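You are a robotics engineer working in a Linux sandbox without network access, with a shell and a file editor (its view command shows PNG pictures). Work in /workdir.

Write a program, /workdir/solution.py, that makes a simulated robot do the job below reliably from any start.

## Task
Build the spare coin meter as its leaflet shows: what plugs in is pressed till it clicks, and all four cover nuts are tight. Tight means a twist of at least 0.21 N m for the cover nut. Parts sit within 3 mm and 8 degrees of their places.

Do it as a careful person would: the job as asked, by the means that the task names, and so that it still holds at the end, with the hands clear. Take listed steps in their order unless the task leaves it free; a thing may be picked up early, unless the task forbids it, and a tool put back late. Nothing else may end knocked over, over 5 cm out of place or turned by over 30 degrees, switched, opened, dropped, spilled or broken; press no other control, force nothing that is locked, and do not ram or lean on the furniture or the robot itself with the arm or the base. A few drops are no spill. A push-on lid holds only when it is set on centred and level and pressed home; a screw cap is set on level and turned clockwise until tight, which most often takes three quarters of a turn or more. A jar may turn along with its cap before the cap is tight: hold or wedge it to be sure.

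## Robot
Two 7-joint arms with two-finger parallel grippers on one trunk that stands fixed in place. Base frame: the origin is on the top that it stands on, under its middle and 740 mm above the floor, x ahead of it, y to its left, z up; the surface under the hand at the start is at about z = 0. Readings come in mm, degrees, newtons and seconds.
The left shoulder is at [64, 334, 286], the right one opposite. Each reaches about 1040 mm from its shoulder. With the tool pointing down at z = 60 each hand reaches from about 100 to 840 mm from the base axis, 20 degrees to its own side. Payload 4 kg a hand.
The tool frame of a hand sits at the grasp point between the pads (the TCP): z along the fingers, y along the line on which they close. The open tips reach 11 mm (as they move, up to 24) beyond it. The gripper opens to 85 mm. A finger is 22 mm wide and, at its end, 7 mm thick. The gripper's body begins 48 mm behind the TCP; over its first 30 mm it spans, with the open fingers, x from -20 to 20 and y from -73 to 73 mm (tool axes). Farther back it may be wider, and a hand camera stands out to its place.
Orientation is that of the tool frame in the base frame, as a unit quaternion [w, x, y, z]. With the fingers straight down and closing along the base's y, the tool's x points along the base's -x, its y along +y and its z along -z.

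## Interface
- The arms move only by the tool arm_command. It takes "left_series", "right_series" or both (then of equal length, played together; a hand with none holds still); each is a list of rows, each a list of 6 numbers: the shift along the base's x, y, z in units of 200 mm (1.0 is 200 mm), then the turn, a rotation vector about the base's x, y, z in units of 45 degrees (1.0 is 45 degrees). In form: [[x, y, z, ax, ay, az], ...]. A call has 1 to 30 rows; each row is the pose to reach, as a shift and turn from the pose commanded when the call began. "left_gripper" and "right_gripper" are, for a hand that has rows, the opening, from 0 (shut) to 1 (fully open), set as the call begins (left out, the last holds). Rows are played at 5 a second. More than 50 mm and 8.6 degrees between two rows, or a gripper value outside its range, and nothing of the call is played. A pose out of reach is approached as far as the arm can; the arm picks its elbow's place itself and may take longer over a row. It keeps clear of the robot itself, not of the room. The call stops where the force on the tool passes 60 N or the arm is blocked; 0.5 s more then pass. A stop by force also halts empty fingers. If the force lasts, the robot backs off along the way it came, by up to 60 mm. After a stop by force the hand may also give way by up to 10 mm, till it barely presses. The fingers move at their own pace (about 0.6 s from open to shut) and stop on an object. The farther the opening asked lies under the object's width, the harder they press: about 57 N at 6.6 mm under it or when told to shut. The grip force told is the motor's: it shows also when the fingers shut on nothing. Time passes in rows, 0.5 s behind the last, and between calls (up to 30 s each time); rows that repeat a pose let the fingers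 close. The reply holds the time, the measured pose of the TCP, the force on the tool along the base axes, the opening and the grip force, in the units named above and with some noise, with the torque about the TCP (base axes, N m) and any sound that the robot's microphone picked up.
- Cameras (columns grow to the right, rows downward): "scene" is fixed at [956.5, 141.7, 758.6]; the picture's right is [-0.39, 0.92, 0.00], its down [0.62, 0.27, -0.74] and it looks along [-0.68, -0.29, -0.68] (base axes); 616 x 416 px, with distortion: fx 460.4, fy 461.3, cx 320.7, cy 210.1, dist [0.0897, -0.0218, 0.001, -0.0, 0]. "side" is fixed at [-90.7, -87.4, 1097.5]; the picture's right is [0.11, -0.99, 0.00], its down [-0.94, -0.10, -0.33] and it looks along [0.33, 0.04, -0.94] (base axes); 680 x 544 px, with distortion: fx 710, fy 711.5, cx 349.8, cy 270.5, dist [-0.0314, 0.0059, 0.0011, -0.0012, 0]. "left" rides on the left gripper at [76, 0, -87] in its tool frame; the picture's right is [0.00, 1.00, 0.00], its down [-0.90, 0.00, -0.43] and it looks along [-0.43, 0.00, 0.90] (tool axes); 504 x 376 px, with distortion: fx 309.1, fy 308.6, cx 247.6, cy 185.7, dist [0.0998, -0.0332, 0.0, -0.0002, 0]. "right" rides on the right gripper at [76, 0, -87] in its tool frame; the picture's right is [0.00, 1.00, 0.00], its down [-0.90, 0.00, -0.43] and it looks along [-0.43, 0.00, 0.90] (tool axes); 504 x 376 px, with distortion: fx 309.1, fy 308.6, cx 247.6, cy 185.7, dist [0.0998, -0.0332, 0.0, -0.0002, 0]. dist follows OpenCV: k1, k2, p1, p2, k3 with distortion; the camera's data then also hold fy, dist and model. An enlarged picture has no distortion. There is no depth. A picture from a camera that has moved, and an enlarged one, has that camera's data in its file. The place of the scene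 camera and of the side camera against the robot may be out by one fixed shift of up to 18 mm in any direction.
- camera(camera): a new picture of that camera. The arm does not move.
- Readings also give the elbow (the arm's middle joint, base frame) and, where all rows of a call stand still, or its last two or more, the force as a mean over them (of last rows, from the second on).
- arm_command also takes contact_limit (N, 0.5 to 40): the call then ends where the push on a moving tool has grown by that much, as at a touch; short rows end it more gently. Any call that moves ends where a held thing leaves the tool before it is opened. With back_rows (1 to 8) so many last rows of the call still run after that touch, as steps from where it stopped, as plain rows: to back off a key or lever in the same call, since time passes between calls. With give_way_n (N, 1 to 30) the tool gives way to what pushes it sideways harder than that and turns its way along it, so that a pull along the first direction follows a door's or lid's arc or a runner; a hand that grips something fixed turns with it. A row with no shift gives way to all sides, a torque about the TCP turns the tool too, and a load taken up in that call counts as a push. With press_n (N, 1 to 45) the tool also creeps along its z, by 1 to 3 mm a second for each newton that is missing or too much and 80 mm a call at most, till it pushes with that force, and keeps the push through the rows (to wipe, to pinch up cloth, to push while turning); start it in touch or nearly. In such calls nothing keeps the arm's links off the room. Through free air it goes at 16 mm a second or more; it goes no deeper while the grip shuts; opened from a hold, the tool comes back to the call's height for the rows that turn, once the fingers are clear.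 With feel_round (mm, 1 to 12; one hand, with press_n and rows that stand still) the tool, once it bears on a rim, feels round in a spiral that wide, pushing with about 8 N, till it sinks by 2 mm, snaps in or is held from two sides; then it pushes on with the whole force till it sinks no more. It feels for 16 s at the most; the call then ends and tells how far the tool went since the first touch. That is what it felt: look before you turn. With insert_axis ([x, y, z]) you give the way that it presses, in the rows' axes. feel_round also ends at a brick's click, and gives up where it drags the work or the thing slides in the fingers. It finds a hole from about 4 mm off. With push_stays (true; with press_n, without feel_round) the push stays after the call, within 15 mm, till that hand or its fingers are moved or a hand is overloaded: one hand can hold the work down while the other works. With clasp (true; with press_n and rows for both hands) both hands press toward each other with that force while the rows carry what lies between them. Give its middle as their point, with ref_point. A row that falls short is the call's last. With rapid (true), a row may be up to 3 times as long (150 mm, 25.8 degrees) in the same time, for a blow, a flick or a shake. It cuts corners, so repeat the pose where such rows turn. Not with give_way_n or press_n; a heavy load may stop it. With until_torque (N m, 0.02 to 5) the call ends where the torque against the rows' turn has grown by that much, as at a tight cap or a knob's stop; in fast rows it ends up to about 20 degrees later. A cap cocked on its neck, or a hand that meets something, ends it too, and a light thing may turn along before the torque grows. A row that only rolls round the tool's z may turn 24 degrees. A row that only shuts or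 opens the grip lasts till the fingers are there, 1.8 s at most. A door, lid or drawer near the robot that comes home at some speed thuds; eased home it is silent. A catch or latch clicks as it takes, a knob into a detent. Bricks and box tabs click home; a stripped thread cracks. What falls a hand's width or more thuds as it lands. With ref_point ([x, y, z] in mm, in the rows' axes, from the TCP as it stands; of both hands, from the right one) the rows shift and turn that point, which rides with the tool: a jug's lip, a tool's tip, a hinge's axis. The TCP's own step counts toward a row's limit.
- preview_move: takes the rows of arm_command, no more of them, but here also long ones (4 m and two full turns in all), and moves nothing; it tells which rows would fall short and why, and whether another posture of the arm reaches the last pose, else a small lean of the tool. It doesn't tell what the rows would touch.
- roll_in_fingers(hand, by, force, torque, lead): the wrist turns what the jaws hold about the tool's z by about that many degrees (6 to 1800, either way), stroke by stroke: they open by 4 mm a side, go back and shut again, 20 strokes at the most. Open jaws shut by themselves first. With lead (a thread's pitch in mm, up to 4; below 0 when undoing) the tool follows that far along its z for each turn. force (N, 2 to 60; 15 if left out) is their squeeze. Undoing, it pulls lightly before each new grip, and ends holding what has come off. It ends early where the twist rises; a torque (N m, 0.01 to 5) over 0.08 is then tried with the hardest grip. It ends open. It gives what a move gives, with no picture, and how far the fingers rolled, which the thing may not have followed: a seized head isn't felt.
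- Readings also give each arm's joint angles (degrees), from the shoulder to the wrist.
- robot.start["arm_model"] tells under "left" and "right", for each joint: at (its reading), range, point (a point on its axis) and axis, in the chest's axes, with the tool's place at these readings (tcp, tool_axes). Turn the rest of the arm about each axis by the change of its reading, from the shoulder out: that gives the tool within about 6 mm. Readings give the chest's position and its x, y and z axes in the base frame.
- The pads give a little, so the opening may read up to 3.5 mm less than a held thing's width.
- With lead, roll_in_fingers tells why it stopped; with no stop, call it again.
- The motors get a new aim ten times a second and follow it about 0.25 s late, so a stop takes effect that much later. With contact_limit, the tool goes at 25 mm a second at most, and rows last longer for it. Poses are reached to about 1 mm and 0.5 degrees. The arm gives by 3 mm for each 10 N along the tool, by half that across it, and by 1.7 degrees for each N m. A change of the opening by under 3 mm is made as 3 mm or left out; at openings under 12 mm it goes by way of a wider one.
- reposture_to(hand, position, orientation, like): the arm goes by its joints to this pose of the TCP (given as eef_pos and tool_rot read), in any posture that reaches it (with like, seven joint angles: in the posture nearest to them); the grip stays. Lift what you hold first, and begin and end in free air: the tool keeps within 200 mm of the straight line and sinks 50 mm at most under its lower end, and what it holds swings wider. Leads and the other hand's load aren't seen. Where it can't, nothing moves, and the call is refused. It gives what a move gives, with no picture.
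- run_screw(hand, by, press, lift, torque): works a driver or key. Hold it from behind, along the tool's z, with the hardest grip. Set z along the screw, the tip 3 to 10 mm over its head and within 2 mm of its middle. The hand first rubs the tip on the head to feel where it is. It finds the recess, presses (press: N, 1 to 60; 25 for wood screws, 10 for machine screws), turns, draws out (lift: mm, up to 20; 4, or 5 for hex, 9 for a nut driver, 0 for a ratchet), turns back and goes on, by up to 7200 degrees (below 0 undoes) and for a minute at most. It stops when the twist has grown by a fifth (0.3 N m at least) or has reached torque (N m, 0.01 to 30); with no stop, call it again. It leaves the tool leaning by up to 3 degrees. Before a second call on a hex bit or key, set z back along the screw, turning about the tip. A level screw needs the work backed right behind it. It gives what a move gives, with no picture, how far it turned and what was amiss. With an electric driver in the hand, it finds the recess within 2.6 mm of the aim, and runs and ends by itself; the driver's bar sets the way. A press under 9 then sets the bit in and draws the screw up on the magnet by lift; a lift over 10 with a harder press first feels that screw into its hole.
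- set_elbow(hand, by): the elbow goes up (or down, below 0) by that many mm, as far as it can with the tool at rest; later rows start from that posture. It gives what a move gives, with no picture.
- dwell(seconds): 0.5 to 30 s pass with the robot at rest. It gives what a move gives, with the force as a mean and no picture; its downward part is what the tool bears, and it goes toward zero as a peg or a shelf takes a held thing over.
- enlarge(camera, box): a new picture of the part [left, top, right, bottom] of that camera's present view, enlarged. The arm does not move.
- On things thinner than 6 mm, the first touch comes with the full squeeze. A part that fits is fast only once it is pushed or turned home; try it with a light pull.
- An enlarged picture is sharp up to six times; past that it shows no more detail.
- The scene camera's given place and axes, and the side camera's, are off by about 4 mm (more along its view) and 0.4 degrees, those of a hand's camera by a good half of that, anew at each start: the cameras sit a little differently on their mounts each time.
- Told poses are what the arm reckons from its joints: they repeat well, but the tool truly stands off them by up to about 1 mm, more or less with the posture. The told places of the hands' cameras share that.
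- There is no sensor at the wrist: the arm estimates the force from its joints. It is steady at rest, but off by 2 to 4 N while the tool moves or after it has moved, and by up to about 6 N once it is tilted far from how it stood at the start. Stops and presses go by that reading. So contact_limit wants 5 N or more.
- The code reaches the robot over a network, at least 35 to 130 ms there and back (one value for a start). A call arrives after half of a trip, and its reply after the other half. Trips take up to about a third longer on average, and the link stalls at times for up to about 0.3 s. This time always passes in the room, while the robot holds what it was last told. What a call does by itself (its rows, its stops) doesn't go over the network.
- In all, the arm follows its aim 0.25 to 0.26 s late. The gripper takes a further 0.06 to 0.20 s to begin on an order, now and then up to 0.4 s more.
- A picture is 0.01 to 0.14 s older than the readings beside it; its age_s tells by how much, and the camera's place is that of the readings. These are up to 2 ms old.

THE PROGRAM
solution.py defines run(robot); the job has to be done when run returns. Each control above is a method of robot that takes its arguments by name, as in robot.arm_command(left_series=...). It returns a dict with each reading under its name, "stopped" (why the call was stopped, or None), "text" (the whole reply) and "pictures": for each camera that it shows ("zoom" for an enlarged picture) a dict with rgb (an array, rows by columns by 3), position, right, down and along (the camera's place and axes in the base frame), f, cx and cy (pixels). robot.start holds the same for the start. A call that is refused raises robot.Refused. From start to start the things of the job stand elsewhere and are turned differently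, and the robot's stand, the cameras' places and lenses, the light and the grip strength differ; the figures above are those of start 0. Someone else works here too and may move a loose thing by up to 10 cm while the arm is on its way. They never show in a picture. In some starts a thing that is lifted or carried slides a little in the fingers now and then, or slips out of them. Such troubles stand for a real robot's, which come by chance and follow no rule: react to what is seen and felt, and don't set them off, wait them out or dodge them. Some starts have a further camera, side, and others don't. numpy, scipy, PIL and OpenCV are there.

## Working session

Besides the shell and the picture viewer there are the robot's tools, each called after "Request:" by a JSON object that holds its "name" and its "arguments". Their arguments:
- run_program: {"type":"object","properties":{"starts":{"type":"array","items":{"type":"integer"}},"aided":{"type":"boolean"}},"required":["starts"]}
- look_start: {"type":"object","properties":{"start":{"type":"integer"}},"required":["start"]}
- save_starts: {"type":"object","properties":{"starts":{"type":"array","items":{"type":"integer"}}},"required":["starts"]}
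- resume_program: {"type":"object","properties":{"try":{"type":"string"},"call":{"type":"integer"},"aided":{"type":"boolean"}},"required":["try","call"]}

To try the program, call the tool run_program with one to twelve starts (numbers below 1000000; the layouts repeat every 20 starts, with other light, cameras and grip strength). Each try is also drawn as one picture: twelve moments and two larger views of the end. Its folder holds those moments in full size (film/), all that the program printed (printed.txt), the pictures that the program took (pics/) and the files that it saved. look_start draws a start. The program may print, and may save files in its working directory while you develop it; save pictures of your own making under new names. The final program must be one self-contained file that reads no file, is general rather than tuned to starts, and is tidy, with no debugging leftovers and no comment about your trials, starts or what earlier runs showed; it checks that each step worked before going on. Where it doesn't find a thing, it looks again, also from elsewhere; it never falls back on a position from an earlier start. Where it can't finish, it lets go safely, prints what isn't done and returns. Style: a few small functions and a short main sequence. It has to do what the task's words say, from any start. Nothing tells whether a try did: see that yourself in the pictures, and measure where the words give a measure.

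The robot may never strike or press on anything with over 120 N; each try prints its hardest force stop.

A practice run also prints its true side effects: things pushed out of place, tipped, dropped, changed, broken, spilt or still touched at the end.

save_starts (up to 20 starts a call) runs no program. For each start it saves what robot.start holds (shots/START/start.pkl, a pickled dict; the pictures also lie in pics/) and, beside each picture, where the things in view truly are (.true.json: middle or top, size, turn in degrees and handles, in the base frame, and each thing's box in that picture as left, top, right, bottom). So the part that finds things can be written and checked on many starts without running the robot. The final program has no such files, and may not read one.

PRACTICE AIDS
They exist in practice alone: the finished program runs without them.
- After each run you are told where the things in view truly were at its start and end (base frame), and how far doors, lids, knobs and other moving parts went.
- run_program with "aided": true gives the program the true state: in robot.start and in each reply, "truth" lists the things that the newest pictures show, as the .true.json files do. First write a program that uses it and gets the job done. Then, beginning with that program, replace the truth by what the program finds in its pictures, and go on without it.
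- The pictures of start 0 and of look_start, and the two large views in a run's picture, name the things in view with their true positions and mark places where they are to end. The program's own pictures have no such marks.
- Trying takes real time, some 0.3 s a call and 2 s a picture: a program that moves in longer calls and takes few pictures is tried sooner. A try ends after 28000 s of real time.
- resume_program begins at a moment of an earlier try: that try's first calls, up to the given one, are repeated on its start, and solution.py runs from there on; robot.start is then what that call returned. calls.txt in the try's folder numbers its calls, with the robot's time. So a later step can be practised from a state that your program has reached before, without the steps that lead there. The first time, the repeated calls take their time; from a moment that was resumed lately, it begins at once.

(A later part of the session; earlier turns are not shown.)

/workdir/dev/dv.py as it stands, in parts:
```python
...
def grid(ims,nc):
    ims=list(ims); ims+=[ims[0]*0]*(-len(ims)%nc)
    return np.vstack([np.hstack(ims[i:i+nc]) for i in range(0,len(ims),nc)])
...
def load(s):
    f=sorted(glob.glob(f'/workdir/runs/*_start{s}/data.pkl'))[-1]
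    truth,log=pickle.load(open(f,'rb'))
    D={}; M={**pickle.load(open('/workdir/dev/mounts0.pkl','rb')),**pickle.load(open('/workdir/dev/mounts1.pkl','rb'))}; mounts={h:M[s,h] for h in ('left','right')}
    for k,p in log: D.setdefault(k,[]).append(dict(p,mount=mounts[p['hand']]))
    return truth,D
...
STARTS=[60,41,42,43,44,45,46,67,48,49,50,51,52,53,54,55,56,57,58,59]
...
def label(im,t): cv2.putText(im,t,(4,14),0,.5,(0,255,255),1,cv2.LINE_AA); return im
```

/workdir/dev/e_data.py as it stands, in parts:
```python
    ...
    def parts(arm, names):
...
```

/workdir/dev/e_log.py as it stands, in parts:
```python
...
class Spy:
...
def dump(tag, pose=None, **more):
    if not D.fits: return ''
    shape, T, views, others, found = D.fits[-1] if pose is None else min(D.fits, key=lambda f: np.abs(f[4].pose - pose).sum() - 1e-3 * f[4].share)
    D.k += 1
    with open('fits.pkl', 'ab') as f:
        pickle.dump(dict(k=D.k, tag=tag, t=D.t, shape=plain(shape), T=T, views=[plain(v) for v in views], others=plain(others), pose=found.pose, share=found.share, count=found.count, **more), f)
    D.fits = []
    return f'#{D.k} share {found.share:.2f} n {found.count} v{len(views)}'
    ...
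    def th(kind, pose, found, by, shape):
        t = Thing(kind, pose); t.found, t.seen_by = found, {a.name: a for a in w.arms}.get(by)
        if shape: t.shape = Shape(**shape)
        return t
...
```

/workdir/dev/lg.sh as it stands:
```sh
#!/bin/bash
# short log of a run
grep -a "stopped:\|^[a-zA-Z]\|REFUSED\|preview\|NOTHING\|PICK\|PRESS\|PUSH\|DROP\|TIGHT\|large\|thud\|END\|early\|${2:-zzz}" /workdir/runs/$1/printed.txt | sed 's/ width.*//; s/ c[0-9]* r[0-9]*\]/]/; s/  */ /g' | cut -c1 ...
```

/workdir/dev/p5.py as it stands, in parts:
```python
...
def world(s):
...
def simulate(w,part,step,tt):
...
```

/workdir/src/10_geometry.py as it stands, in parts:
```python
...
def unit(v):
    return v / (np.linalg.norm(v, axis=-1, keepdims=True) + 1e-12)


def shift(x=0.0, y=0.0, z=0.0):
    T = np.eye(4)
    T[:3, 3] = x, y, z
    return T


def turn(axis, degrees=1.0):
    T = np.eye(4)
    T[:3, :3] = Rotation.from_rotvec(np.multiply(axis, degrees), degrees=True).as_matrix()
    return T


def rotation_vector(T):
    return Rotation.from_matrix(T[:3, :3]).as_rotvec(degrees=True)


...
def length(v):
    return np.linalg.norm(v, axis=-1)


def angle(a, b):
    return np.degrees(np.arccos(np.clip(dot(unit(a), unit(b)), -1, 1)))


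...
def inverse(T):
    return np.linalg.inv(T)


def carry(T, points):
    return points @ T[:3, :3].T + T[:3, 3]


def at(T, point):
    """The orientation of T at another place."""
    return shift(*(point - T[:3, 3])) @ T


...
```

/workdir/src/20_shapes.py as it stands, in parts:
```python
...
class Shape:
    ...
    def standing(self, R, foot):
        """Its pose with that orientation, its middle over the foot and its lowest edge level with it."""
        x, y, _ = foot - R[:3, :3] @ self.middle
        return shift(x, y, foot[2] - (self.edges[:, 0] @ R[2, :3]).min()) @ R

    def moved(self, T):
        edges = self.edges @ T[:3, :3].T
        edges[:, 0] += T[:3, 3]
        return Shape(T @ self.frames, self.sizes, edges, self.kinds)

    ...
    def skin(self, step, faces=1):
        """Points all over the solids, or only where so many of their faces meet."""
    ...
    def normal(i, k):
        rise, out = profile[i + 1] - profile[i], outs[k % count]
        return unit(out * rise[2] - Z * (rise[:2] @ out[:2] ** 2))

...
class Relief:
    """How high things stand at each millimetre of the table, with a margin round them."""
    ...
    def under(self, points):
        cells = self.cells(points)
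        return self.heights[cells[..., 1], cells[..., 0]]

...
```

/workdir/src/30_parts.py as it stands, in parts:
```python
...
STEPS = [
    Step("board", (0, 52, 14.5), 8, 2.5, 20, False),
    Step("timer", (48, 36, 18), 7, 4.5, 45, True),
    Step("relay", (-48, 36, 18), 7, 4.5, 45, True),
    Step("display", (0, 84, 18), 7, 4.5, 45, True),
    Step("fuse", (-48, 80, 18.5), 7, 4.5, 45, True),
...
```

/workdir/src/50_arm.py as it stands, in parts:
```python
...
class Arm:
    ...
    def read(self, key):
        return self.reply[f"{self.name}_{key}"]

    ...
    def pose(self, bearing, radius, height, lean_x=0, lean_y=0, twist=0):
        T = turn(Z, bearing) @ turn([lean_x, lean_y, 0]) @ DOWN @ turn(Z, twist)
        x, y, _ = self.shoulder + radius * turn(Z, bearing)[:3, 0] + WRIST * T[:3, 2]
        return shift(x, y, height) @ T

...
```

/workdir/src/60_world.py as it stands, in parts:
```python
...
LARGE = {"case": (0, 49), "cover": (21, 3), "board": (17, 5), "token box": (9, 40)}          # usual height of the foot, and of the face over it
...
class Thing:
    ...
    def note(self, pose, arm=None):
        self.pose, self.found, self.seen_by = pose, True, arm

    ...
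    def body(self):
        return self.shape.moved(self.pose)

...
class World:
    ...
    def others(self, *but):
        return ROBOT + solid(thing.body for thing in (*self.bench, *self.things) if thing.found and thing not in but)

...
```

```bash
cd /workdir; dev/lg.sh 030_start113 "sensor" 200 | head -70; echo; dev/lg.sh 030_start102 "roll" 220
```

```text
[ 66] large case [267.4 -2.8 33.1] #3 share 0.55 n 4875 v4
[ 66] large board [ 405.6 -201.7 41.2] #4 share 0.54 n 4580 v4
[ 66] large token box [ 313.3 -207.2 25.5] #5 share 0.59 n 2625 v4
[ 66] large cover [353.3 261.6 29.6] #6 share 0.55 n 1858 v4
[ 200] identify sensor [ 460.4 -337.8 15.5] tilt 91 #12 share 0.66 n 397 v3
[ 267] identify NOTHING ['display'] [ 129. -109.5 16. ] #15 share 0.23 n 474 v3
[ 360] PICK board right [ 418.4 -200.2 48.2] direct True lean 0 cost 3.9
[ 395] PRESS board feel 0 proud 0.3 [-0.1 -0.5 0.3] [ 0.2 -0.6 -0.4] 
[ 442] PICK timer left [ 247.5 -245. 44.2] direct True lean 1 cost 3.6
[ 473] PRESS timer feel 0 proud -1.4 [-0.8 0.6 -1.4] [-0.3 -0.5 0.3] heard: snap
[ 501] PICK relay right [ 207.2 -130.5 43. ] direct False lean 30 cost 16.8
[ 542] PICK relay right [ 434.1 -435.6 35.1] direct True lean 0 cost 3.3
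[ 573] PRESS relay feel 0 proud -0.7 [-0.9 -1.5 -0.7] [0.1 0. 0.2] heard: snap
[ 576] PICK display right [ 235.4 -387.7 33. ] direct False lean 31 cost 19.1
[ 619] PICK display right [ 433.7 -435.7 31.9] direct True lean 0 cost 6.2
[ 654] PRESS display feel 0 proud -1.2 [-0.5 0.5 -1.2] [ 0.6 0.4 -0.1] heard: snap
[ 657] PICK fuse right [ 385.7 -305.4 37.4] direct False lean 41 cost 22.7
[ 698] PICK fuse right [ 374.9 -227. 42.7] direct True lean 0 cost 8.0
[ 728] PRESS fuse feel 0 proud -5.1 [-0.6 0.7 -5.1] [0.8 0.5 1.4] heard: snap
[ 732] ===== sensor 5
[ 732] PICK sensor right [ 452.9 -335.8 36.2] direct False lean 11 cost 25.3
[ 741] confirm sensor [-0.4 0.3 0. ] [0. 0. 0.] #53 share 0.71 n 98 v1
[ 761] LET GO opening 43 lean 10 ('sensor', array([435.2, -29.8, 6.8]))
[ 761] ===== sensor 5
[ 771] examine sensor right [ 0.1 0.4 -0.5] [ 0.6 -0. -0.4] #54 share 0.64 n 422 v3
[ 771] PICK sensor right [419.6 -29.6 27.2] direct False lean 30 cost 15.6
[ 785] confirm sensor [-0. -0.2 0. ] [-0. 0. 0.] #55 share 0.80 n 109 v1
[ 804] LET GO opening 43 lean 60 ('sensor', array([ 390.2, -225.2, 23.2]))
[ 804] ===== sensor 5
[ 804] preview right hand would fall short: row 2 (row 2: joint 6, 7 at its end (1 is at the shoulder); short by 35.0 mm and 0.0 degrees; another posture of the arm reaches the last pose) [[14.0, 75.6
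[ 829] examine sensor right [ 1.7 -1.2 -1.6] [-0.7 0.3 1. ] #56 share 0.67 n 412 v3
[ 829] PICK sensor right [ 392.1 -226.1 44.2] direct True lean 0 cost 2.9
[ 840] confirm sensor [-0.2 0.3 0. ] [-0. -0. 0.] #57 share 0.77 n 95 v1
sensor: the sensor slipped out of the fingers
[ 847] ===== sensor 5
[ 916] identify sensor [ 343.5 -124.4 12.4] tilt 90 #58 share 0.58 n 402 v3
sensor: there is no way to take hold of the sensor
[ 916] ===== sensor 5
[ 942] examine sensor right [ 0.3 -0.3 -0.1] [-0.1 -0.5 1.7] #59 share 0.66 n 356 v3
sensor: there is no way to take hold of the sensor
[ 942] ===== sensor 5
[ 970] examine sensor right [ 0.1 0.4 -0.1] [-0.1 0.5 -0.9] #60 share 0.55 n 443 v3
sensor: there is no way to take hold of the sensor
[ 970] ===== sensor 5
[ 1031] large case [267.1 -2.9 33. ] #61 share 0.47 n 8502 v4
[ 1031] large token box [ 312.9 -207.1 25.5] #62 share 0.60 n 2627 v4
[ 1031] large cover [353.6 261.4 30.1] #63 share 0.58 n 1858 v4
[ 1197] identify sensor [ 343.5 -124.4 12.3] tilt 90 #69 share 0.59 n 414 v3
sensor: there is no way to take hold of the sensor
[ 1241] ===== sensor 5
[ 1264] examine sensor right [ 0.1 0.1 -0.1] [-0.2 -0.5 -0. ] #72 share 0.58 n 430 v3
sensor: there is no way to take hold of the sensor
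[ 1264] ===== sensor 5
[ 1293] examine sensor right [ 0. -0.1 -0. ] [-0.2 0.4 1. ] #73 share 0.64 n 422 v3
sensor: there is no way to take hold of the sensor
[ 1293] ===== sensor 5
[ 1323] examine sensor right [-0.2 0.3 0.6] [ 0.8 0.1 -1.7] #74 share 0.56 n 439 v3
sensor: there is no way to take hold of the sensor
[ 1323] ===== sensor 5
[ 1351] examine sensor right [ 0.4 -0.5 -0.5] [-0.8 -0.6 1.9] #75 share 0.66 n 370 v3
sensor: there is no way to take hold of the sensor
[ 1351] ===== sensor 5
[ 1383] examine sensor right [-0.2 0.3 -0. ] [ 0.1 0.9 -0.4] #76 share 0.58 n 422 v3
sensor: there is no way to take hold of the sensor
[ 1383] ===== sensor 5
[ 1448] large case [267. -2.8 32.9] #77 share 0.48 n 8498 v4
[ 1448] large token box [ 313.1 -207.2 25.8] #78 share 0.61 n 2490 v4
[ 1448] large cover [352.9 261.5 30. ] #79 share 0.54 n 1865 v4
[ 1590] identify sensor [ 343.5 -124.2 12.2] tilt 90 #84 share 0.59 n 398 v3
sensor: there is no way to take hold of the sensor

[ 65] large case [336.2 50.4 33.2] #3 share 0.58 n 5218 v4
[ 65] large board [ 461.4 -177.8 41.9] #4 share 0.55 n 4511 v4
[ 65] large token box [ 362.6 -157.8 26.9] #5 share 0.63 n 2395 v4
[ 65] large cover [403.7 311. 31.9] #6 share 0.78 n 1592 v4
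[ 93] preview right hand would fall short: row 3, 4, 5, 6, 7 (row 3: joint 1 at its end (1 is at the shoulder); short by 13.0 mm and 1.0 degrees; another posture of the arm reaches the last pose) [[173.1, -51.8, 83.1, 13
[ 324] PICK board right [ 447. -178. 48.4] direct True lean 0 cost 3.4
[ 354] PRESS board feel 0 proud 0.6 [-0.5 -0.2 0.6] [ 0.9 -0.4 0.2] 
[ 358] PICK timer right [279.6 -73.5 34.9] direct False lean 21 cost 38.7
[ 400] PICK timer right [ 442.1 -167.9 35.7] direct False lean 40 cost 29.3
[ 446] PICK timer right [ 232.9 -166.6 40.3] direct False lean 40 cost 15.4
[ 528] PICK timer right [256.1 223.3 44.8] direct True lean 1 cost 3.5
[ 559] PRESS timer feel 0 proud -0.7 [-0.1 0.2 -0.7] [-0.4 -0.6 -0.4] heard: snap
[ 563] PICK relay right [ 284.3 -232.1 33.1] direct False lean 60 cost 19.7
[ 656] PICK relay right [189.6 -43.5 35.2] direct True lean 0 cost 3.3
relay: the relay does not lie as it should
relay: the relay is not where it was
[ 749] PICK relay right [136.3 -37.7 35.3] direct False lean 10 cost 13.0
[ 830] PICK relay right [458.5 -54.9 31.5] direct False lean 0 cost 28.1
[ 932] PICK relay left [177.7 -52.3 28.9] direct False lean 30 cost 16.2
[ 1012] large case [335.9 50.1 33.2] #50 share 0.54 n 9546 v4
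[ 1012] large token box [ 362.9 -157.7 27.1] #51 share 0.62 n 2389 v4
[ 1012] large cover [403.6 310.9 32. ] #52 share 0.79 n 1595 v4
[ 1293] PICK relay right [ 435.5 -178.6 44. ] direct True lean 1 cost 3.5
[ 1325] PRESS relay feel 0 proud -0.4 [ 0. -0.1 -0.4] [-0.8 -0.2 -0. ] heard: snap
[ 1328] PICK display right [ 193.8 -339.1 30. ] direct False lean 32 cost 33.4
[ 1411] PICK display left [ 290.5 -215.8 34.7] direct False lean 29 cost 21.1
[ 1411] preview left hand would fall short: row 11 (row 11: the arm would meet the other arm; short by 12.0 mm and 0.0 degrees; another posture of the arm reaches the last pose) [[-2.7, 45.7, -109.8, 121.3, 54.9, 80.8, 5
[ 1423] preview left hand would fall short: row 15 (row 15: the arm would meet the other arm; short by 17.0 mm and 0.0 degrees; another posture of the arm reaches the last pose) [[53.1, 2.4, -7.0, 90.6, 0.3, 87.0, 0.1]]
display: the left arm cannot get there
[ 1459] PICK display right [ 297.3 -211.2 33.3] direct False lean 2 cost 29.4
[ 1545] PICK display left [179.6 -60.7 28.2] direct False lean 30 cost 19.9
[ 1613] PICK display right [ 435. -179.9 40.9] direct True lean 0 cost 6.3
display: the display slipped out of the fingers
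[ 1694] PICK display right [ 434.2 -180.1 40.7] direct True lean 1 cost 6.6
[ 1726] PRESS display feel 0 proud -0.5 [ 0.1 0.4 -0.5] [-0.2 0.7 0.7] heard: snap
[ 1778] PICK fuse left [527.2 -66.4 32.6] direct False lean 5 cost 34.7
[ 1869] PICK fuse right [148.7 129.2 29. ] direct False lean 30 cost 22.6
[ 1911] PICK fuse right [ 226.1 -120.8 43. ] direct True lean 1 cost 8.4
[ 1944] PRESS fuse feel 0 proud -4.7 [ 0. -0.1 -4.7] [ 0.7 -0.6 0.2] heard: snap
[ 1989] PICK sensor left [ 281.8 -146. 34.5] direct False lean 0 cost 25.5
[ 2074] PICK sensor left [182. 14.6 28. ] direct False lean 30 cost 15.5
[ 2144] PICK sensor right [ 299.4 -209.7 44.7] direct True lean 0 cost 3.2
[ 2177] PRESS sensor feel 0 proud -0.2 [ 0. 0.2 -0.2] [ 0.1 -0.1 -0.1] heard: snap
[ 2181] PICK chute right [ 537.2 -290.7 41.1] direct True lean 22 cost 4.8
[ 2214] PRESS chute feel 0 proud 0.0 [-0.7 0.1 0. ] [-0.1 0.2 -0.1] 
[ 2228] PICK token box right [ 362.2 -157.9 54. ] direct True lean 0 cost 2.9
[ 2256] PRESS token box feel 0 proud 0.7 [-0.3 -0.5 0.7] [-0.6 0.2 0.1] 
[ 2308] PICK cover left [407.4 310.4 52.8] direct True lean 0 cost 3.2
[ 2330] PRESS cover feel 0 proud -0.2 [-0.6 0.1 -0.2] [-0.1 -0.5 0.1] 
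[ 2334] PICK nut left [300.8 180.9 34.1] direct False lean 3 cost 13.6
[ 2366] PICK nut left [419.9 211.6 34.7] direct True lean 0 cost 3.0
[ 2395] PRESS nut feel 0 proud 4.3 [-0.3 0.4 4.3] [ 1.3 0.5 -0.2] 
[ 2460] roll l {'by': 1800} [238.2 137.4 82.3] F [-1.0, -0.2, 1.1] w 41.4 0.1 ['fingers rolled: 960.0', 'strokes: 6']
[ 2519] roll l {'by': 1800} [238. 135.9 79.9] F [-1.3, -0.5, 0.7] w 40.3 0.1 ['fingers rolled: 720.0', 'strokes: 5']
[ 2570] roll l {'by': 1800} [237.9 136.1 78.4] F [-1.1, 0.1, 2.6] w 40.3 0.0 ['fingers rolled: 476.0', 'strokes: 5', 'stopped: the twist at the wrist rose to the torque asked for']
[ 2570] TIGHTEN True
[ 2617] PICK nut right [214. 284.6 34.6] direct True lean 1 cost 4.2
[ 2648] PRESS nut feel 0 proud 9.2 [0.3 0.8 9.2] [-0.2 -0.6 -0. ] 
[ 2711] roll r {'by': 1800} [431.4 137.9 82.3] F [-1.4, 1.0, 0.5] w 40.3 0.1 ['fingers rolled: 900.0', 'strokes: 6']
[ 2783] roll r {'by': 1800} [432.2 136.5 80.7] F [0.5, 0.7, -0.8] w 39.5 0.1 ['fingers rolled: 900.0', 'strokes: 6']
[ 2834] roll r {'by': 1800} [431.2 136.9 78.5] F [-1.0, 0.2, -0.9] w 40.3 0.0 ['fingers rolled: 475.0', 'strokes: 5', 'stopped: the twist at the wrist rose to the torque asked for']
[ 2834] TIGHTEN True
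[ 2857] PICK nut left [294.8 463.7 26.3] direct True lean 1 cost 3.4
[ 2896] PRESS nut feel 0 proud 5.5 [-0.1 -0.2 5.5] [-0.8 0.4 0.1] 
[ 2959] roll l {'by': 1800} [239.1 -37.4 83. ] F [0.2, 1.4, -1.0] w 41.4 0.1 ['fingers rolled: 950.0', 'strokes: 6']
[ 3032] roll l {'by': 1800} [238.8 -37.7 79.2] F [-0.8, -0.3, 0.0] w 40.3 0.0 ['fingers rolled: 890.0', 'strokes: 6']
[ 3072] roll l {'by': 1800} [239. -37.5 78.6] F [-0.1, 2.0, -0.1] w 40.3 0.0 ['fingers rolled: 321.0', 'strokes: 4', 'stopped: the twist at the wrist rose to the torque asked for']
[ 3072] TIGHTEN True
[ 3074] PICK nut left [124.4 436.6 29. ] direct False lean 30 cost 14.4
[ 3116] PICK nut left [315.7 480.7 25.9] direct True lean 2 cost 3.3
[ 3145] PRESS nut feel 0 proud 4.8 [-0.3 0.1 4.8] [ 0.4 -0.2 0.8] 
[ 3208] roll l {'by': 1800} [431.9 -35.7 82.6] F [0.6, -0.7, -0.1] w 40.3 0.0 ['fingers rolled: 920.0', 'strokes: 6']
[ 3280] roll l {'by': 1800} [432.3 -37.2 79.7] F [1.8, 0.5, 1.7] w 40.3 0.0 ['fingers rolled: 900.0', 'strokes: 6']
[ 3319] roll l {'by': 1800} [432.4 -37.2 78.6] F [-0.8, 1.0, -0.1] w 40.3 0.0 ['fingers rolled: 321.0', 'strokes: 4', 'stopped: the twist at the wrist rose to the torque asked for']
[ 3319] TIGHTEN True
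[ 3335] PICK mouthpiece left [ 263.7 -258.3 38. ] direct True lean 0 cost 3.5
[ 3367] PRESS mouthpiece feel 0 proud -0.4 [-0.6 -1.2 -0.4] [-0.8 0.3 0.1] heard: snap
[ 3386] PICK cap left [ 153.7 -138.1 26.1] direct True lean 0 cost 4.0
[ 3416] PRESS cap feel 0 proud -2.8 [ 0.2 -0.1 -2.8] [-0.2 -0.4 1.8] heard: snap
[ 3425] END
```

View /workdir/runs/030_start113/film.png

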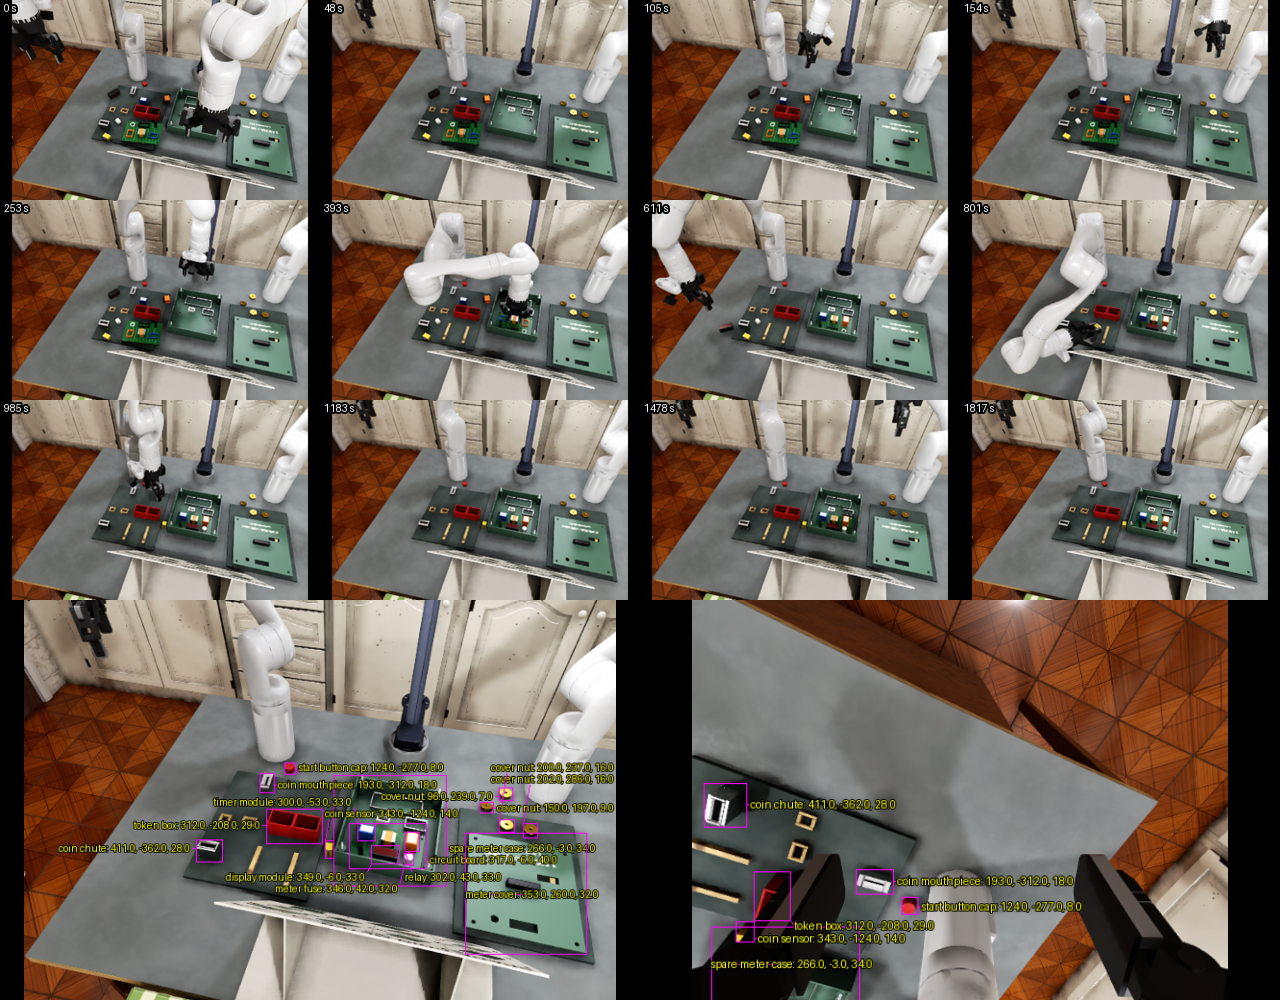

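```bash
cd /workdir; awk '/^\[ +(5[6-9][0-9]|[6-9][0-9][0-9]|101[0-9]) /' runs/030_start102/printed.txt | cut -c1-210 | head -70; grep -a -B6 "slipped" runs/030_start1*/printed.txt | cut -d: -f2- | cut -c1-230; cat dev/p5.py; python3 -c "import mujoco" ; python3 -c "import pybullet"
```

```text
[   563 c409 r737] LET GO opening 37 lean 1 ('timer', array([370.1,   2. ,  31.6]))
[   563 c409 r737] ===== relay 2
[   563 c409 r742] PICK relay right [ 284.3 -232.1   33.1] direct False lean 60 cost 19.7 width 30 opening 45 strain 3.8
[   575 c414 r753] confirm relay [0.2 1.4 0. ] [ 0. -0.  0.] #38 share 0.76 n 140 v1
[   579 c416 r758]     arm_ r  [ 285.  -230.4   33. ] F [-1.3, 0.7, -2.4] w 30.0 42.4 []
[   589 c420 r772]     arm_ r  [176.  -53.5  57.3] F [0.2, -0.1, 0.0] w 0.0 31.5 ['stopped in row 16 (right hand): the held thing left the tool; the commanded pose is now the measured one']
[   589 c420 r773] ===== relay 2
[   656 c494 r848] identify relay [189.5 -43.5  13.7] tilt 0  #39 share 0.79 n 462 v3
[   656 c494 r850] PICK relay right [189.6 -43.5  35.2] direct True lean 0 cost 3.3 width 30 opening 45 strain 0.3
[   667 c499 r861] confirm relay [ 4.8  6.  -0. ] [ 0. -0.  0.] #40 share 0.07 n 126 v1
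[   667 c499 r861] ===== relay 2
[   680 c511 r878] examine relay right [0. 0. 0.] [ 0. -0. -0.]  #41 share 0.03 n 396 v3
[   680 c511 r878] ===== relay 2
[   749 c585 r955] identify relay [134.4 -35.2  13.7] tilt 0  #42 share 0.79 n 419 v3
[   749 c585 r956] PICK relay right [136.3 -37.7  35.3] direct False lean 10 cost 13.0 width 24 opening 39 strain 0.7
[   758 c590 r964] confirm relay [-0.3  0.1  0. ] [ 0.  0. -0.] #43 share 0.89 n 103 v1
[   762 c592 r968]     arm_ r  [135.4 -37.9  35.3] F [-1.2, 1.4, 0.4] w 23.9 42.7 []
[   766 c595 r975]     arm_ r  [ 399.3 -142.9  131.2] F [-0.9, 0.5, -0.2] w 0.0 34.6 ['stopped in row 10 (right hand): the held thing left the tool; the commanded pose is now the measured one']
[   766 c595 r975] ===== relay 2
[   830 c669 r1051] identify relay [463.6 -61.6  10.5] tilt 90  #44 share 0.71 n 448 v3
[   830 c669 r1064] PICK relay right [458.5 -54.9  31.5] direct False lean 0 cost 28.1 width 30 opening 45 strain 0.9
[   859 c674 r1091] confirm relay [-0.1  0.2  0. ] [ 0. -0. -0.] #45 share 0.60 n 94 v1
[   862 c676 r1095]     arm_ r  [458.2 -55.6  31.1] F [-1.5, 0.6, 0.0] w 30.0 43.4 []
[   874 c682 r1113]     arm_ r {'press_n': 8} [171.7 -55.2  32. ] F [-1.4, -0.2, 9.3] w 30.0 42.7 []
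[   877 c684 r1117] LET GO opening 45 lean 0 ('relay', array([164.8, -59.2,  11.5]))
[   877 c684 r1117] ===== relay 2
[   887 c697 r1131] examine relay right [ 0.   0.1 -0.7] [-0.6 -0.1 -0. ]  #46 share 0.72 n 496 v3
[   915 c713 r1164] examine relay left [ 0.8 -0.3  0. ] [0.8 0.2 0.3]  #47 share 0.80 n 473 v3
[   932 c725 r1187] examine case left [1.2 0.3 0.2] [ 0. -0.  0.]  #48 share 0.50 n 7649 v3
[   932 c725 r1187] PICK relay left [177.7 -52.3  28.9] direct False lean 30 cost 16.2 width 30 opening 45 strain 0.6
[   941 c730 r1197] confirm relay [-0.4  0.  -0. ] [-0.  0. -0.] #49 share 0.69 n 102 v1
[   945 c732 r1201]     arm_ l  [177.9 -52.1  28.7] F [3.4, -0.3, 2.8] w 30.0 43.1 []
[   958 c738 r1221]     arm_ l {'press_n': 8} [ 444.2 -164.2   38.6] F [2.8, -0.3, 7.0] w 30.0 42.9 []
[   961 c740 r1226] LET GO opening 45 lean 60 ('relay', array([ 435.3, -179.8,   24. ]))
[   961 c740 r1226] ===== relay 2
[  1012 c802 r1288] large case [335.9  50.1  33.2]  #50 share 0.54 n 9546 v4
[  1012 c802 r1304] large token box [ 362.9 -157.7   27.1]  #51 share 0.62 n 2389 v4
[  1012 c802 r1328] large cover [403.6 310.9  32. ]  #52 share 0.79 n 1595 v4
runs/030_start102/printed.txt-[  1593 c1165 r2055] examine display right [-0.5  0.3 -2.7] [ 0.1 -0.  -0.3]  #80 share 0.70 n 581 v3
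runs/030_start102/printed.txt-[  1613 c1177 r2081] examine case right [-0.7 -0.1 -0.2] [ 0.  -0.  -0.1]  #81 share 0.55 n 7724 v3
runs/030_start102/printed.txt-[  1613 c1177 r2081] PICK display right [ 435.  -179.9   40.9] direct True lean 0 cost 6.3 width 52 opening 67 strain 0.4
runs/030_start102/printed.txt-[  1623 c1182 r2090] confirm display [ 0.1  0.3 -0. ] [-0.   0.   0.1] #82 share 0.78 n 177 v1
runs/030_start102/printed.txt-[  1627 c1184 r2095]     arm_ r  [ 435.4 -179.2   41.3] F [-1.8, 0.5, 0.3] w 52.1 42.5 []
 the held thing left the tool; the commanded pose is now the measured one']
display: the display slipped out of the fingers
--
runs/030_start113/printed.txt-[   819 c569 r1088]     repo r  [ 388.4 -361.1  380.1] F [-0.1, 1.7, 1.0] w 42.8 0.1 []
runs/030_start113/printed.txt-[   829 c581 r1101] examine sensor right [ 1.7 -1.2 -1.6] [-0.7  0.3  1. ]  #56 share 0.67 n 412 v3
runs/030_start113/printed.txt-[   829 c581 r1103] PICK sensor right [ 392.1 -226.1   44.2] direct True lean 0 cost 2.9 width 16 opening 31 strain 0.3
runs/030_start113/printed.txt-[   840 c586 r1113] confirm sensor [-0.2  0.3  0. ] [-0. -0.  0.] #57 share 0.77 n 95 v1
runs/030_start113/printed.txt-[   844 c588 r1118]     arm_ r  [ 392.3 -225.6   44.4] F [0.4, 1.9, 0.9] w 16.1 44.5 []
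 the held thing left the tool; the commanded pose is now the measured one']
sensor: the sensor slipped out of the fingers
# offline planner
exec(open('/workdir/dev/dv.py').read())
W={**pickle.load(open('/workdir/dev/worldB0.pkl','rb')),**pickle.load(open('/workdir/dev/worldB1.pkl','rb'))}
class R: start={'pictures':{'left':None,'right':None}}
def world(s):
    bench,meter,loose,t=W[s]; w=World(R()); arms={a.name:a for a in w.arms}
    w.bench=[Thing(*b) for b in bench]; w.meter.note(meter)
    for k,T,n in loose: next(p for p in w.parts if p.kind==k and not p.found).note(T,arms.get(n))
    for x in t:
        k=NAMES[x['name']]; want=[p for p in w.parts if p.kind==k and not p.found]
        if want and min(length(th.middle-x['centre']) for th in w.parts if th.found)>10:
            R_=swing(Z,np.array([-.98,-.21,0])) if k=='fuse' else turn(Z,x['yaw'])
            want[0].note(shift(*x['centre'])@R_@shift(*-SHAPES[k].middle))
    for th in w.parts:
        if th.kind=='token box' and th.pose[2,3]<6 and th.pose[2,2]>.99: th.pose[2,3]=8
    return w
def simulate(w,part,step,tt):
    line=''
    for k in range(5):
        t0=time.time(); p=Plan(w,part,step,False)
        if p.cost>100: p=Plan(w,part,step,True); line+=' AWK'
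        tt.append(time.time()-t0)
        if p.cost==np.inf: return line+' !!NOGRIP'
        a=p.arm; a.grip=p.grip; T=p.pose@p.grip
        line+=f' {a.name[0].upper()}{angle(T[:3,2],-Z):.0f}'+(f'[{p.opening-p.width:.0f}]' if p.opening-p.width<12 else '')+(f'(s{a.strain(T):.0f})' if a.strain(T)>2.5 else '')
        c,k,o=p.best(w.meter.pose@p.seats,0,12)
        if p.direct and c<np.inf: return line+(f'>[{o-p.width:.0f}]' if o-p.width<12 else '')+(f'>(c{c:.0f})' if c>5 else '')
        c,k,o=p.best(p.places,np.minimum(p.values,200),66); part.note(p.places[k],a)
        line+=f'>{angle((part.pose@p.grip)[:3,2],-Z):.0f}'+('(back)' if k==0 else '')
    return line+' !!LOOP'
if __name__=='__main__':
  for s in STARTS[int(sys.argv[1])::2][:int(sys.argv[2])]:
    w=world(s); line=f'{s%20}:'; tt=[]
    for step in STEPS:
        part=min((th for th in w.parts if th.kind==step.kind),key=lambda th:length(th.middle-w.meter.middle))
        line+=' '+step.kind[:3]+simulate(w,part,step,tt)
        w.parts.remove(part); w.meter.shape+=part.shape.moved(shift(*step.seat))
    print(line,np.round([np.mean(tt),max(tt)],1),flush=True)Traceback (most recent call last):
  File "<string>", line 1, in <module>
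    import pybullet
ModuleNotFoundError: No module named 'pybullet'
```

```bash
cd /workdir; cat > dev/mj.py <<'E'
# own drop model: shapes -> mujoco geoms
__name__='x'
exec(open('/workdir/dev/p5.py').read())
import mujoco
def quat(T): return ' '.join(f'{v:.6f}' for v in np.roll(Rotation.from_matrix(T[:3,:3]).as_quat(),1))
def geoms(shape,extra=''):
    out=[]
    def g(kind,T,size): out.append(f'<geom type="{kind}" pos="{" ".join(f"{v/1000:.5f}" for v in T[:3,3])}" quat="{quat(T)}" size="{" ".join(f"{max(v,.2)/1000:.5f}" for v in size)}" {extra}/>')
    for F,(a,b,h,ia,ib,rnd) in zip(shape.frames,shape.sizes):
        if rnd: g('cylinder',F,(a,h))
        elif min(ia,ib)<6: g('box',F,(a,b,h))
        else:
            for s in (-1,1): g('box',F@shift(s*(a+ia)/2),((a-ia)/2,b,h)); g('box',F@shift(0,s*(b+ib)/2),(a,(b-ib)/2,h))
    return '\n'.join(out)
def drop(others,shape,T,v,rng):
    fr=rng.uniform(.4,.9)
    xml=f'''<mujoco><option timestep="0.001" cone="elliptic"/><default><geom friction="{fr} 0.004 0.0002" condim="6" solref="0.004 {rng.uniform(.5,1)}" density="1200"/></default><worldbody>
    <geom type="box" size=".45 .7 .01" pos=".3 0 -.01"/>{geoms(others)}
    <body pos="{" ".join(str(x/1000) for x in T[:3,3])}" quat="{quat(T)}"><freejoint/>{geoms(shape)}</body></worldbody></mujoco>'''
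    m=mujoco.MjModel.from_xml_string(xml); d=mujoco.MjData(m); d.qvel[:3]=v/1000; d.qvel[3:]=rng.normal(0,3,3)
    for _ in range(8):
        mujoco.mj_step(m,d,500)
        if np.abs(d.qvel).max()<.01: break
    P=shift(*d.qpos[:3]*1000); P[:3,:3]=Rotation.from_quat(np.roll(d.qpos[3:],-1)).as_matrix(); return P
def stage(s,n):
    w=world(s)
    for k,step in enumerate(STEPS):
        part=min((th for th in w.parts if th.kind==step.kind),key=lambda th:length(th.middle-w.meter.middle))
        if k==n: return w,part,step
        w.parts.remove(part); w.meter.shape+=part.shape.moved(shift(*step.seat))
def make(count,speed=225,seed=0):
    rng=np.random.default_rng(seed); out=[]
    for i in range(count):
        s=STARTS[i%20]; n=int(rng.choice([0,1,1,2,2,3,3,4,4,4,5,5,6,6,7,8,9,10,11,12,13,14])); w,part,step=stage(s,n)
        a=part.middle; b=carry(w.meter.pose,np.array(step.seat,float)); b[2]=0; a[2]=0
        u=rng.uniform(-70,length(b-a)+40); f=np.clip(u/length(b-a),0,1)
        z=90 if 0<=u else 90+u; z=max(z,part.body.edges[:,0,2].min()+5)
        R=at(part.pose,0) if rng.random()<.35 or u<0 else turn(Z,rng.uniform(0,360))
        if step.kind in LARGE: R=turn(rotation_vector(w.meter.pose@inverse(part.pose)),f)@at(part.pose,0)
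        T=part.shape.standing(R,a+(b-a)*f+Z*z)
        P=drop(w.others(part),part.shape,T,unit(b-a)*speed*(0<f<1),rng)
        out.append((s,n,P,f))
    return out
if sys.argv[1]=='make':
    D=make(int(sys.argv[2])); pickle.dump(D,open('dev/drops.pkl','wb'))
    print(sum(P[2,3]<-50 for s,n,P,f in D),'off the table')
E
time python3 dev/mj.py make 400
cat > dev/p6.py <<'E'
a_=sys.argv if 0 else None
E
cat > dev/p6.py <<'E'
import sys; half=int(sys.argv[1]); pick_=sys.argv[2:]; sys.argv[1]='x'
exec(open('/workdir/dev/mj.py').read())
D=pickle.load(open('dev/drops.pkl','rb'))
ids=[int(x) for x in pick_[1:]] or range(int(pick_[0]))
for i in list(ids)[half::2]:
    s,n,P,f=D[i]; w,part,step=stage(s,n); part.note(P); tt=[]
    c=carry(inverse(w.meter.pose),part.middle); where='IN' if max(abs(c[0])-100,abs(c[1])-110)<0 else 'BY' if max(abs(c[0])-100,abs(c[1])-110)<35 else 'out'
    print(i,s%20,step.kind,where,c.round(),f'tilt {angle(P[:3,2],Z):.0f}',simulate(w,part,step,tt),f'{sum(tt):.0f}s',flush=True)
E
cat dev/par.sh
```

```text
0 off the table
#!/bin/bash
export OMP_NUM_THREADS=1 OPENBLAS_NUM_THREADS=1
f=$1; shift
python3 $f 0 "$@" > /tmp/a.txt 2>&1 & python3 $f 1 "$@" > /tmp/b.txt 2>&1; wait; cat /tmp/a.txt /tmp/b.txt
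real	0m27.222s
user	0m25.909s
sys	0m1.171s
```

```bash
cd /workdir; (dev/par.sh dev/p6.py 400 > /tmp/p6.txt 2>&1 &) ; sleep 560; cat /tmp/a.txt /tmp/b.txt | wc -l; cat /tmp/a.txt /tmp/b.txt | grep '!!\|Error' | sort -k3,3 | cut -c1-140
```

```text
242
99 19 cap BY [115. -51.  11.] tilt 90  AWK !!NOGRIP 3s
157 17 chute IN [-76. -62.  31.] tilt 58  AWK !!NOGRIP 8s
78 18 display IN [72. 57. 46.] tilt 136  AWK !!NOGRIP 7s
104 4 fuse IN [-41.  96.  29.] tilt 100  AWK !!NOGRIP 4s
120 0 fuse IN [-45.  66.  32.] tilt 79  AWK !!NOGRIP 4s
121 1 fuse IN [72. 79. 25.] tilt 90  AWK !!NOGRIP 4s
137 17 fuse BY [111.  59.   9.] tilt 90  AWK !!NOGRIP 5s
30 10 fuse IN [67. 80. 25.] tilt 90  AWK !!NOGRIP 4s
48 8 fuse IN [-28.  57.  25.] tilt 90  AWK !!NOGRIP 4s
54 14 fuse IN [67. 64. 25.] tilt 90  AWK !!NOGRIP 4s
6 6 fuse IN [-18.  61.  31.] tilt 124  AWK !!NOGRIP 6s
66 6 fuse IN [-84.  78.  27.] tilt 138  AWK !!NOGRIP 4s
197 17 mouthpiece BY [134.   7.  16.] tilt 30  AWK !!NOGRIP 4s
86 6 mouthpiece BY [120. -40.  26.] tilt 113  AWK !!NOGRIP 8s
244 4 nut out [ 52. 214.  14.] tilt 90  AWK !!NOGRIP 3s
167 7 relay IN [-73.  72.  28.] tilt 90  AWK !!NOGRIP 13s
110 10 sensor IN [50. -5. 21.] tilt 59  AWK !!NOGRIP 7s
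135 15 timer IN [77. 75. 32.] tilt 93  AWK !!NOGRIP 15s
1 1 token box IN [ 55. -40.  38.] tilt 96  AWK !!NOGRIP 2s
```

```bash
cd /workdir; sleep 200; cat /tmp/a.txt /tmp/b.txt | wc -l; cat /tmp/a.txt /tmp/b.txt | grep '!!\|Error' | sort -k3,3 | cut -c1-140; cat /tmp/a.txt /tmp/b.txt | grep -o " IN \| BY \| out " | sort | uniq -c; cat /tmp/a.txt /tmp/b.txt | grep -c AWK
```

```text
396
245 5 board BY [-132.  -63.   54.] tilt 48  AWK !!NOGRIP 2s
348 8 cap BY [110.  32.  11.] tilt 90  AWK !!NOGRIP 3s
99 19 cap BY [115. -51.  11.] tilt 90  AWK !!NOGRIP 3s
157 17 chute IN [-76. -62.  31.] tilt 58  AWK !!NOGRIP 8s
223 3 chute IN [-12. -19.  32.] tilt 138  AWK !!NOGRIP 10s
270 10 display IN [83. 50. 29.] tilt 8  AWK !!NOGRIP 5s
286 6 display IN [81. 62. 30.] tilt 10  AWK !!NOGRIP 5s
303 3 display IN [80. 74. 42.] tilt 91  AWK !!NOGRIP 10s
78 18 display IN [72. 57. 46.] tilt 136  AWK !!NOGRIP 7s
104 4 fuse IN [-41.  96.  29.] tilt 100  AWK !!NOGRIP 4s
120 0 fuse IN [-45.  66.  32.] tilt 79  AWK !!NOGRIP 4s
121 1 fuse IN [72. 79. 25.] tilt 90  AWK !!NOGRIP 4s
137 17 fuse BY [111.  59.   9.] tilt 90  AWK !!NOGRIP 5s
277 17 fuse BY [112.  78.   9.] tilt 90  AWK !!NOGRIP 4s
30 10 fuse IN [67. 80. 25.] tilt 90  AWK !!NOGRIP 4s
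312 12 fuse BY [ 79. 123.   9.] tilt 90  AWK !!NOGRIP 4s
319 19 fuse out [163. -25.  24.] tilt 55  AWK !!NOGRIP 5s
334 14 fuse IN [-82.  59.  23.] tilt 68  AWK !!NOGRIP 5s
353 13 fuse IN [-86.  71.  14.] tilt 90  AWK !!NOGRIP 4s
359 19 fuse IN [-84.  74.  18.] tilt 40  AWK !!NOGRIP 4s
376 16 fuse IN [ 8. 62. 25.] tilt 90  AWK !!NOGRIP 5s
48 8 fuse IN [-28.  57.  25.] tilt 90  AWK !!NOGRIP 4s
54 14 fuse IN [67. 64. 25.] tilt 90  AWK !!NOGRIP 4s
6 6 fuse IN [-18.  61.  31.] tilt 124  AWK !!NOGRIP 6s
66 6 fuse IN [-84.  78.  27.] tilt 138  AWK !!NOGRIP 4s
197 17 mouthpiece BY [134.   7.  16.] tilt 30  AWK !!NOGRIP 4s
86 6 mouthpiece BY [120. -40.  26.] tilt 113  AWK !!NOGRIP 8s
244 4 nut out [ 52. 214.  14.] tilt 90  AWK !!NOGRIP 3s
167 7 relay IN [-73.  72.  28.] tilt 90  AWK !!NOGRIP 13s
294 14 relay IN [-70.  68.  28.] tilt 90  AWK !!NOGRIP 14s
110 10 sensor IN [50. -5. 21.] tilt 59  AWK !!NOGRIP 7s
313 13 sensor IN [ 44. -12.  22.] tilt 108  AWK !!NOGRIP 7s
315 15 sensor BY [115.   1.  14.] tilt 171  AWK !!NOGRIP 11s
357 17 sensor IN [59. 96. 33.] tilt 36  AWK !!NOGRIP 4s
135 15 timer IN [77. 75. 32.] tilt 93  AWK !!NOGRIP 15s
352 12 timer IN [82. 51. 30.] tilt 171  AWK !!NOGRIP 16s
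1 1 token box IN [ 55. -40.  38.] tilt 96  AWK !!NOGRIP 2s
     73  BY 
    172  IN 
    151  out 
115
```

```bash
cd /workdir && cp /tmp/p6.txt dev/p6_a.txt; cat > dev/p7.py <<'E'
import sys; ids=[int(x) for x in sys.argv[1:]]; sys.argv[1]='x'
exec(open('/workdir/dev/mj.py').read())
D=pickle.load(open('dev/drops.pkl','rb')); ims=[]
for i in ids:
    s,n,P,f=D[i]; w,part,step=stage(s,n); part.note(P); r=Relief(w.others(part),0); S=2.4; h=int(55*S)
    c=carry(inverse(w.meter.pose),part.middle)
    U,V=np.meshgrid((np.arange(2*h)-h)/S,(h-np.arange(2*h))/S)
    H=r.under(carry(w.meter.pose,np.dstack([U+c[0],V+c[1],0*U])))
    im=cv2.applyColorMap(np.clip(H*3.6,0,255).astype('u1'),cv2.COLORMAP_VIRIDIS)
    pts=carry(P,part.shape.skin(.35)); pts=pts[np.argsort(pts[:,2])]; q=carry(inverse(w.meter.pose),pts)-c
    im[np.clip((h-q[:,1]*S).astype(int),0,2*h-1),np.clip((h+q[:,0]*S).astype(int),0,2*h-1)]=np.stack([pts[:,2]*0,np.clip((pts[:,2]-pts[:,2].min())*7,0,230),pts[:,2]*0+255],1)
    ims.append(label(im,f'{i} {step.kind} t{angle(P[:3,2],Z):.0f} z{pts[:,2].min():.0f}-{pts[:,2].max():.0f}'))
cv2.imwrite('dev/m.png',grid(ims,7))
E
python3 dev/p7.py $(grep '!!' dev/p6_a.txt | sort -k3,3 | cut -d' ' -f1)
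```

```text
(no output)
```

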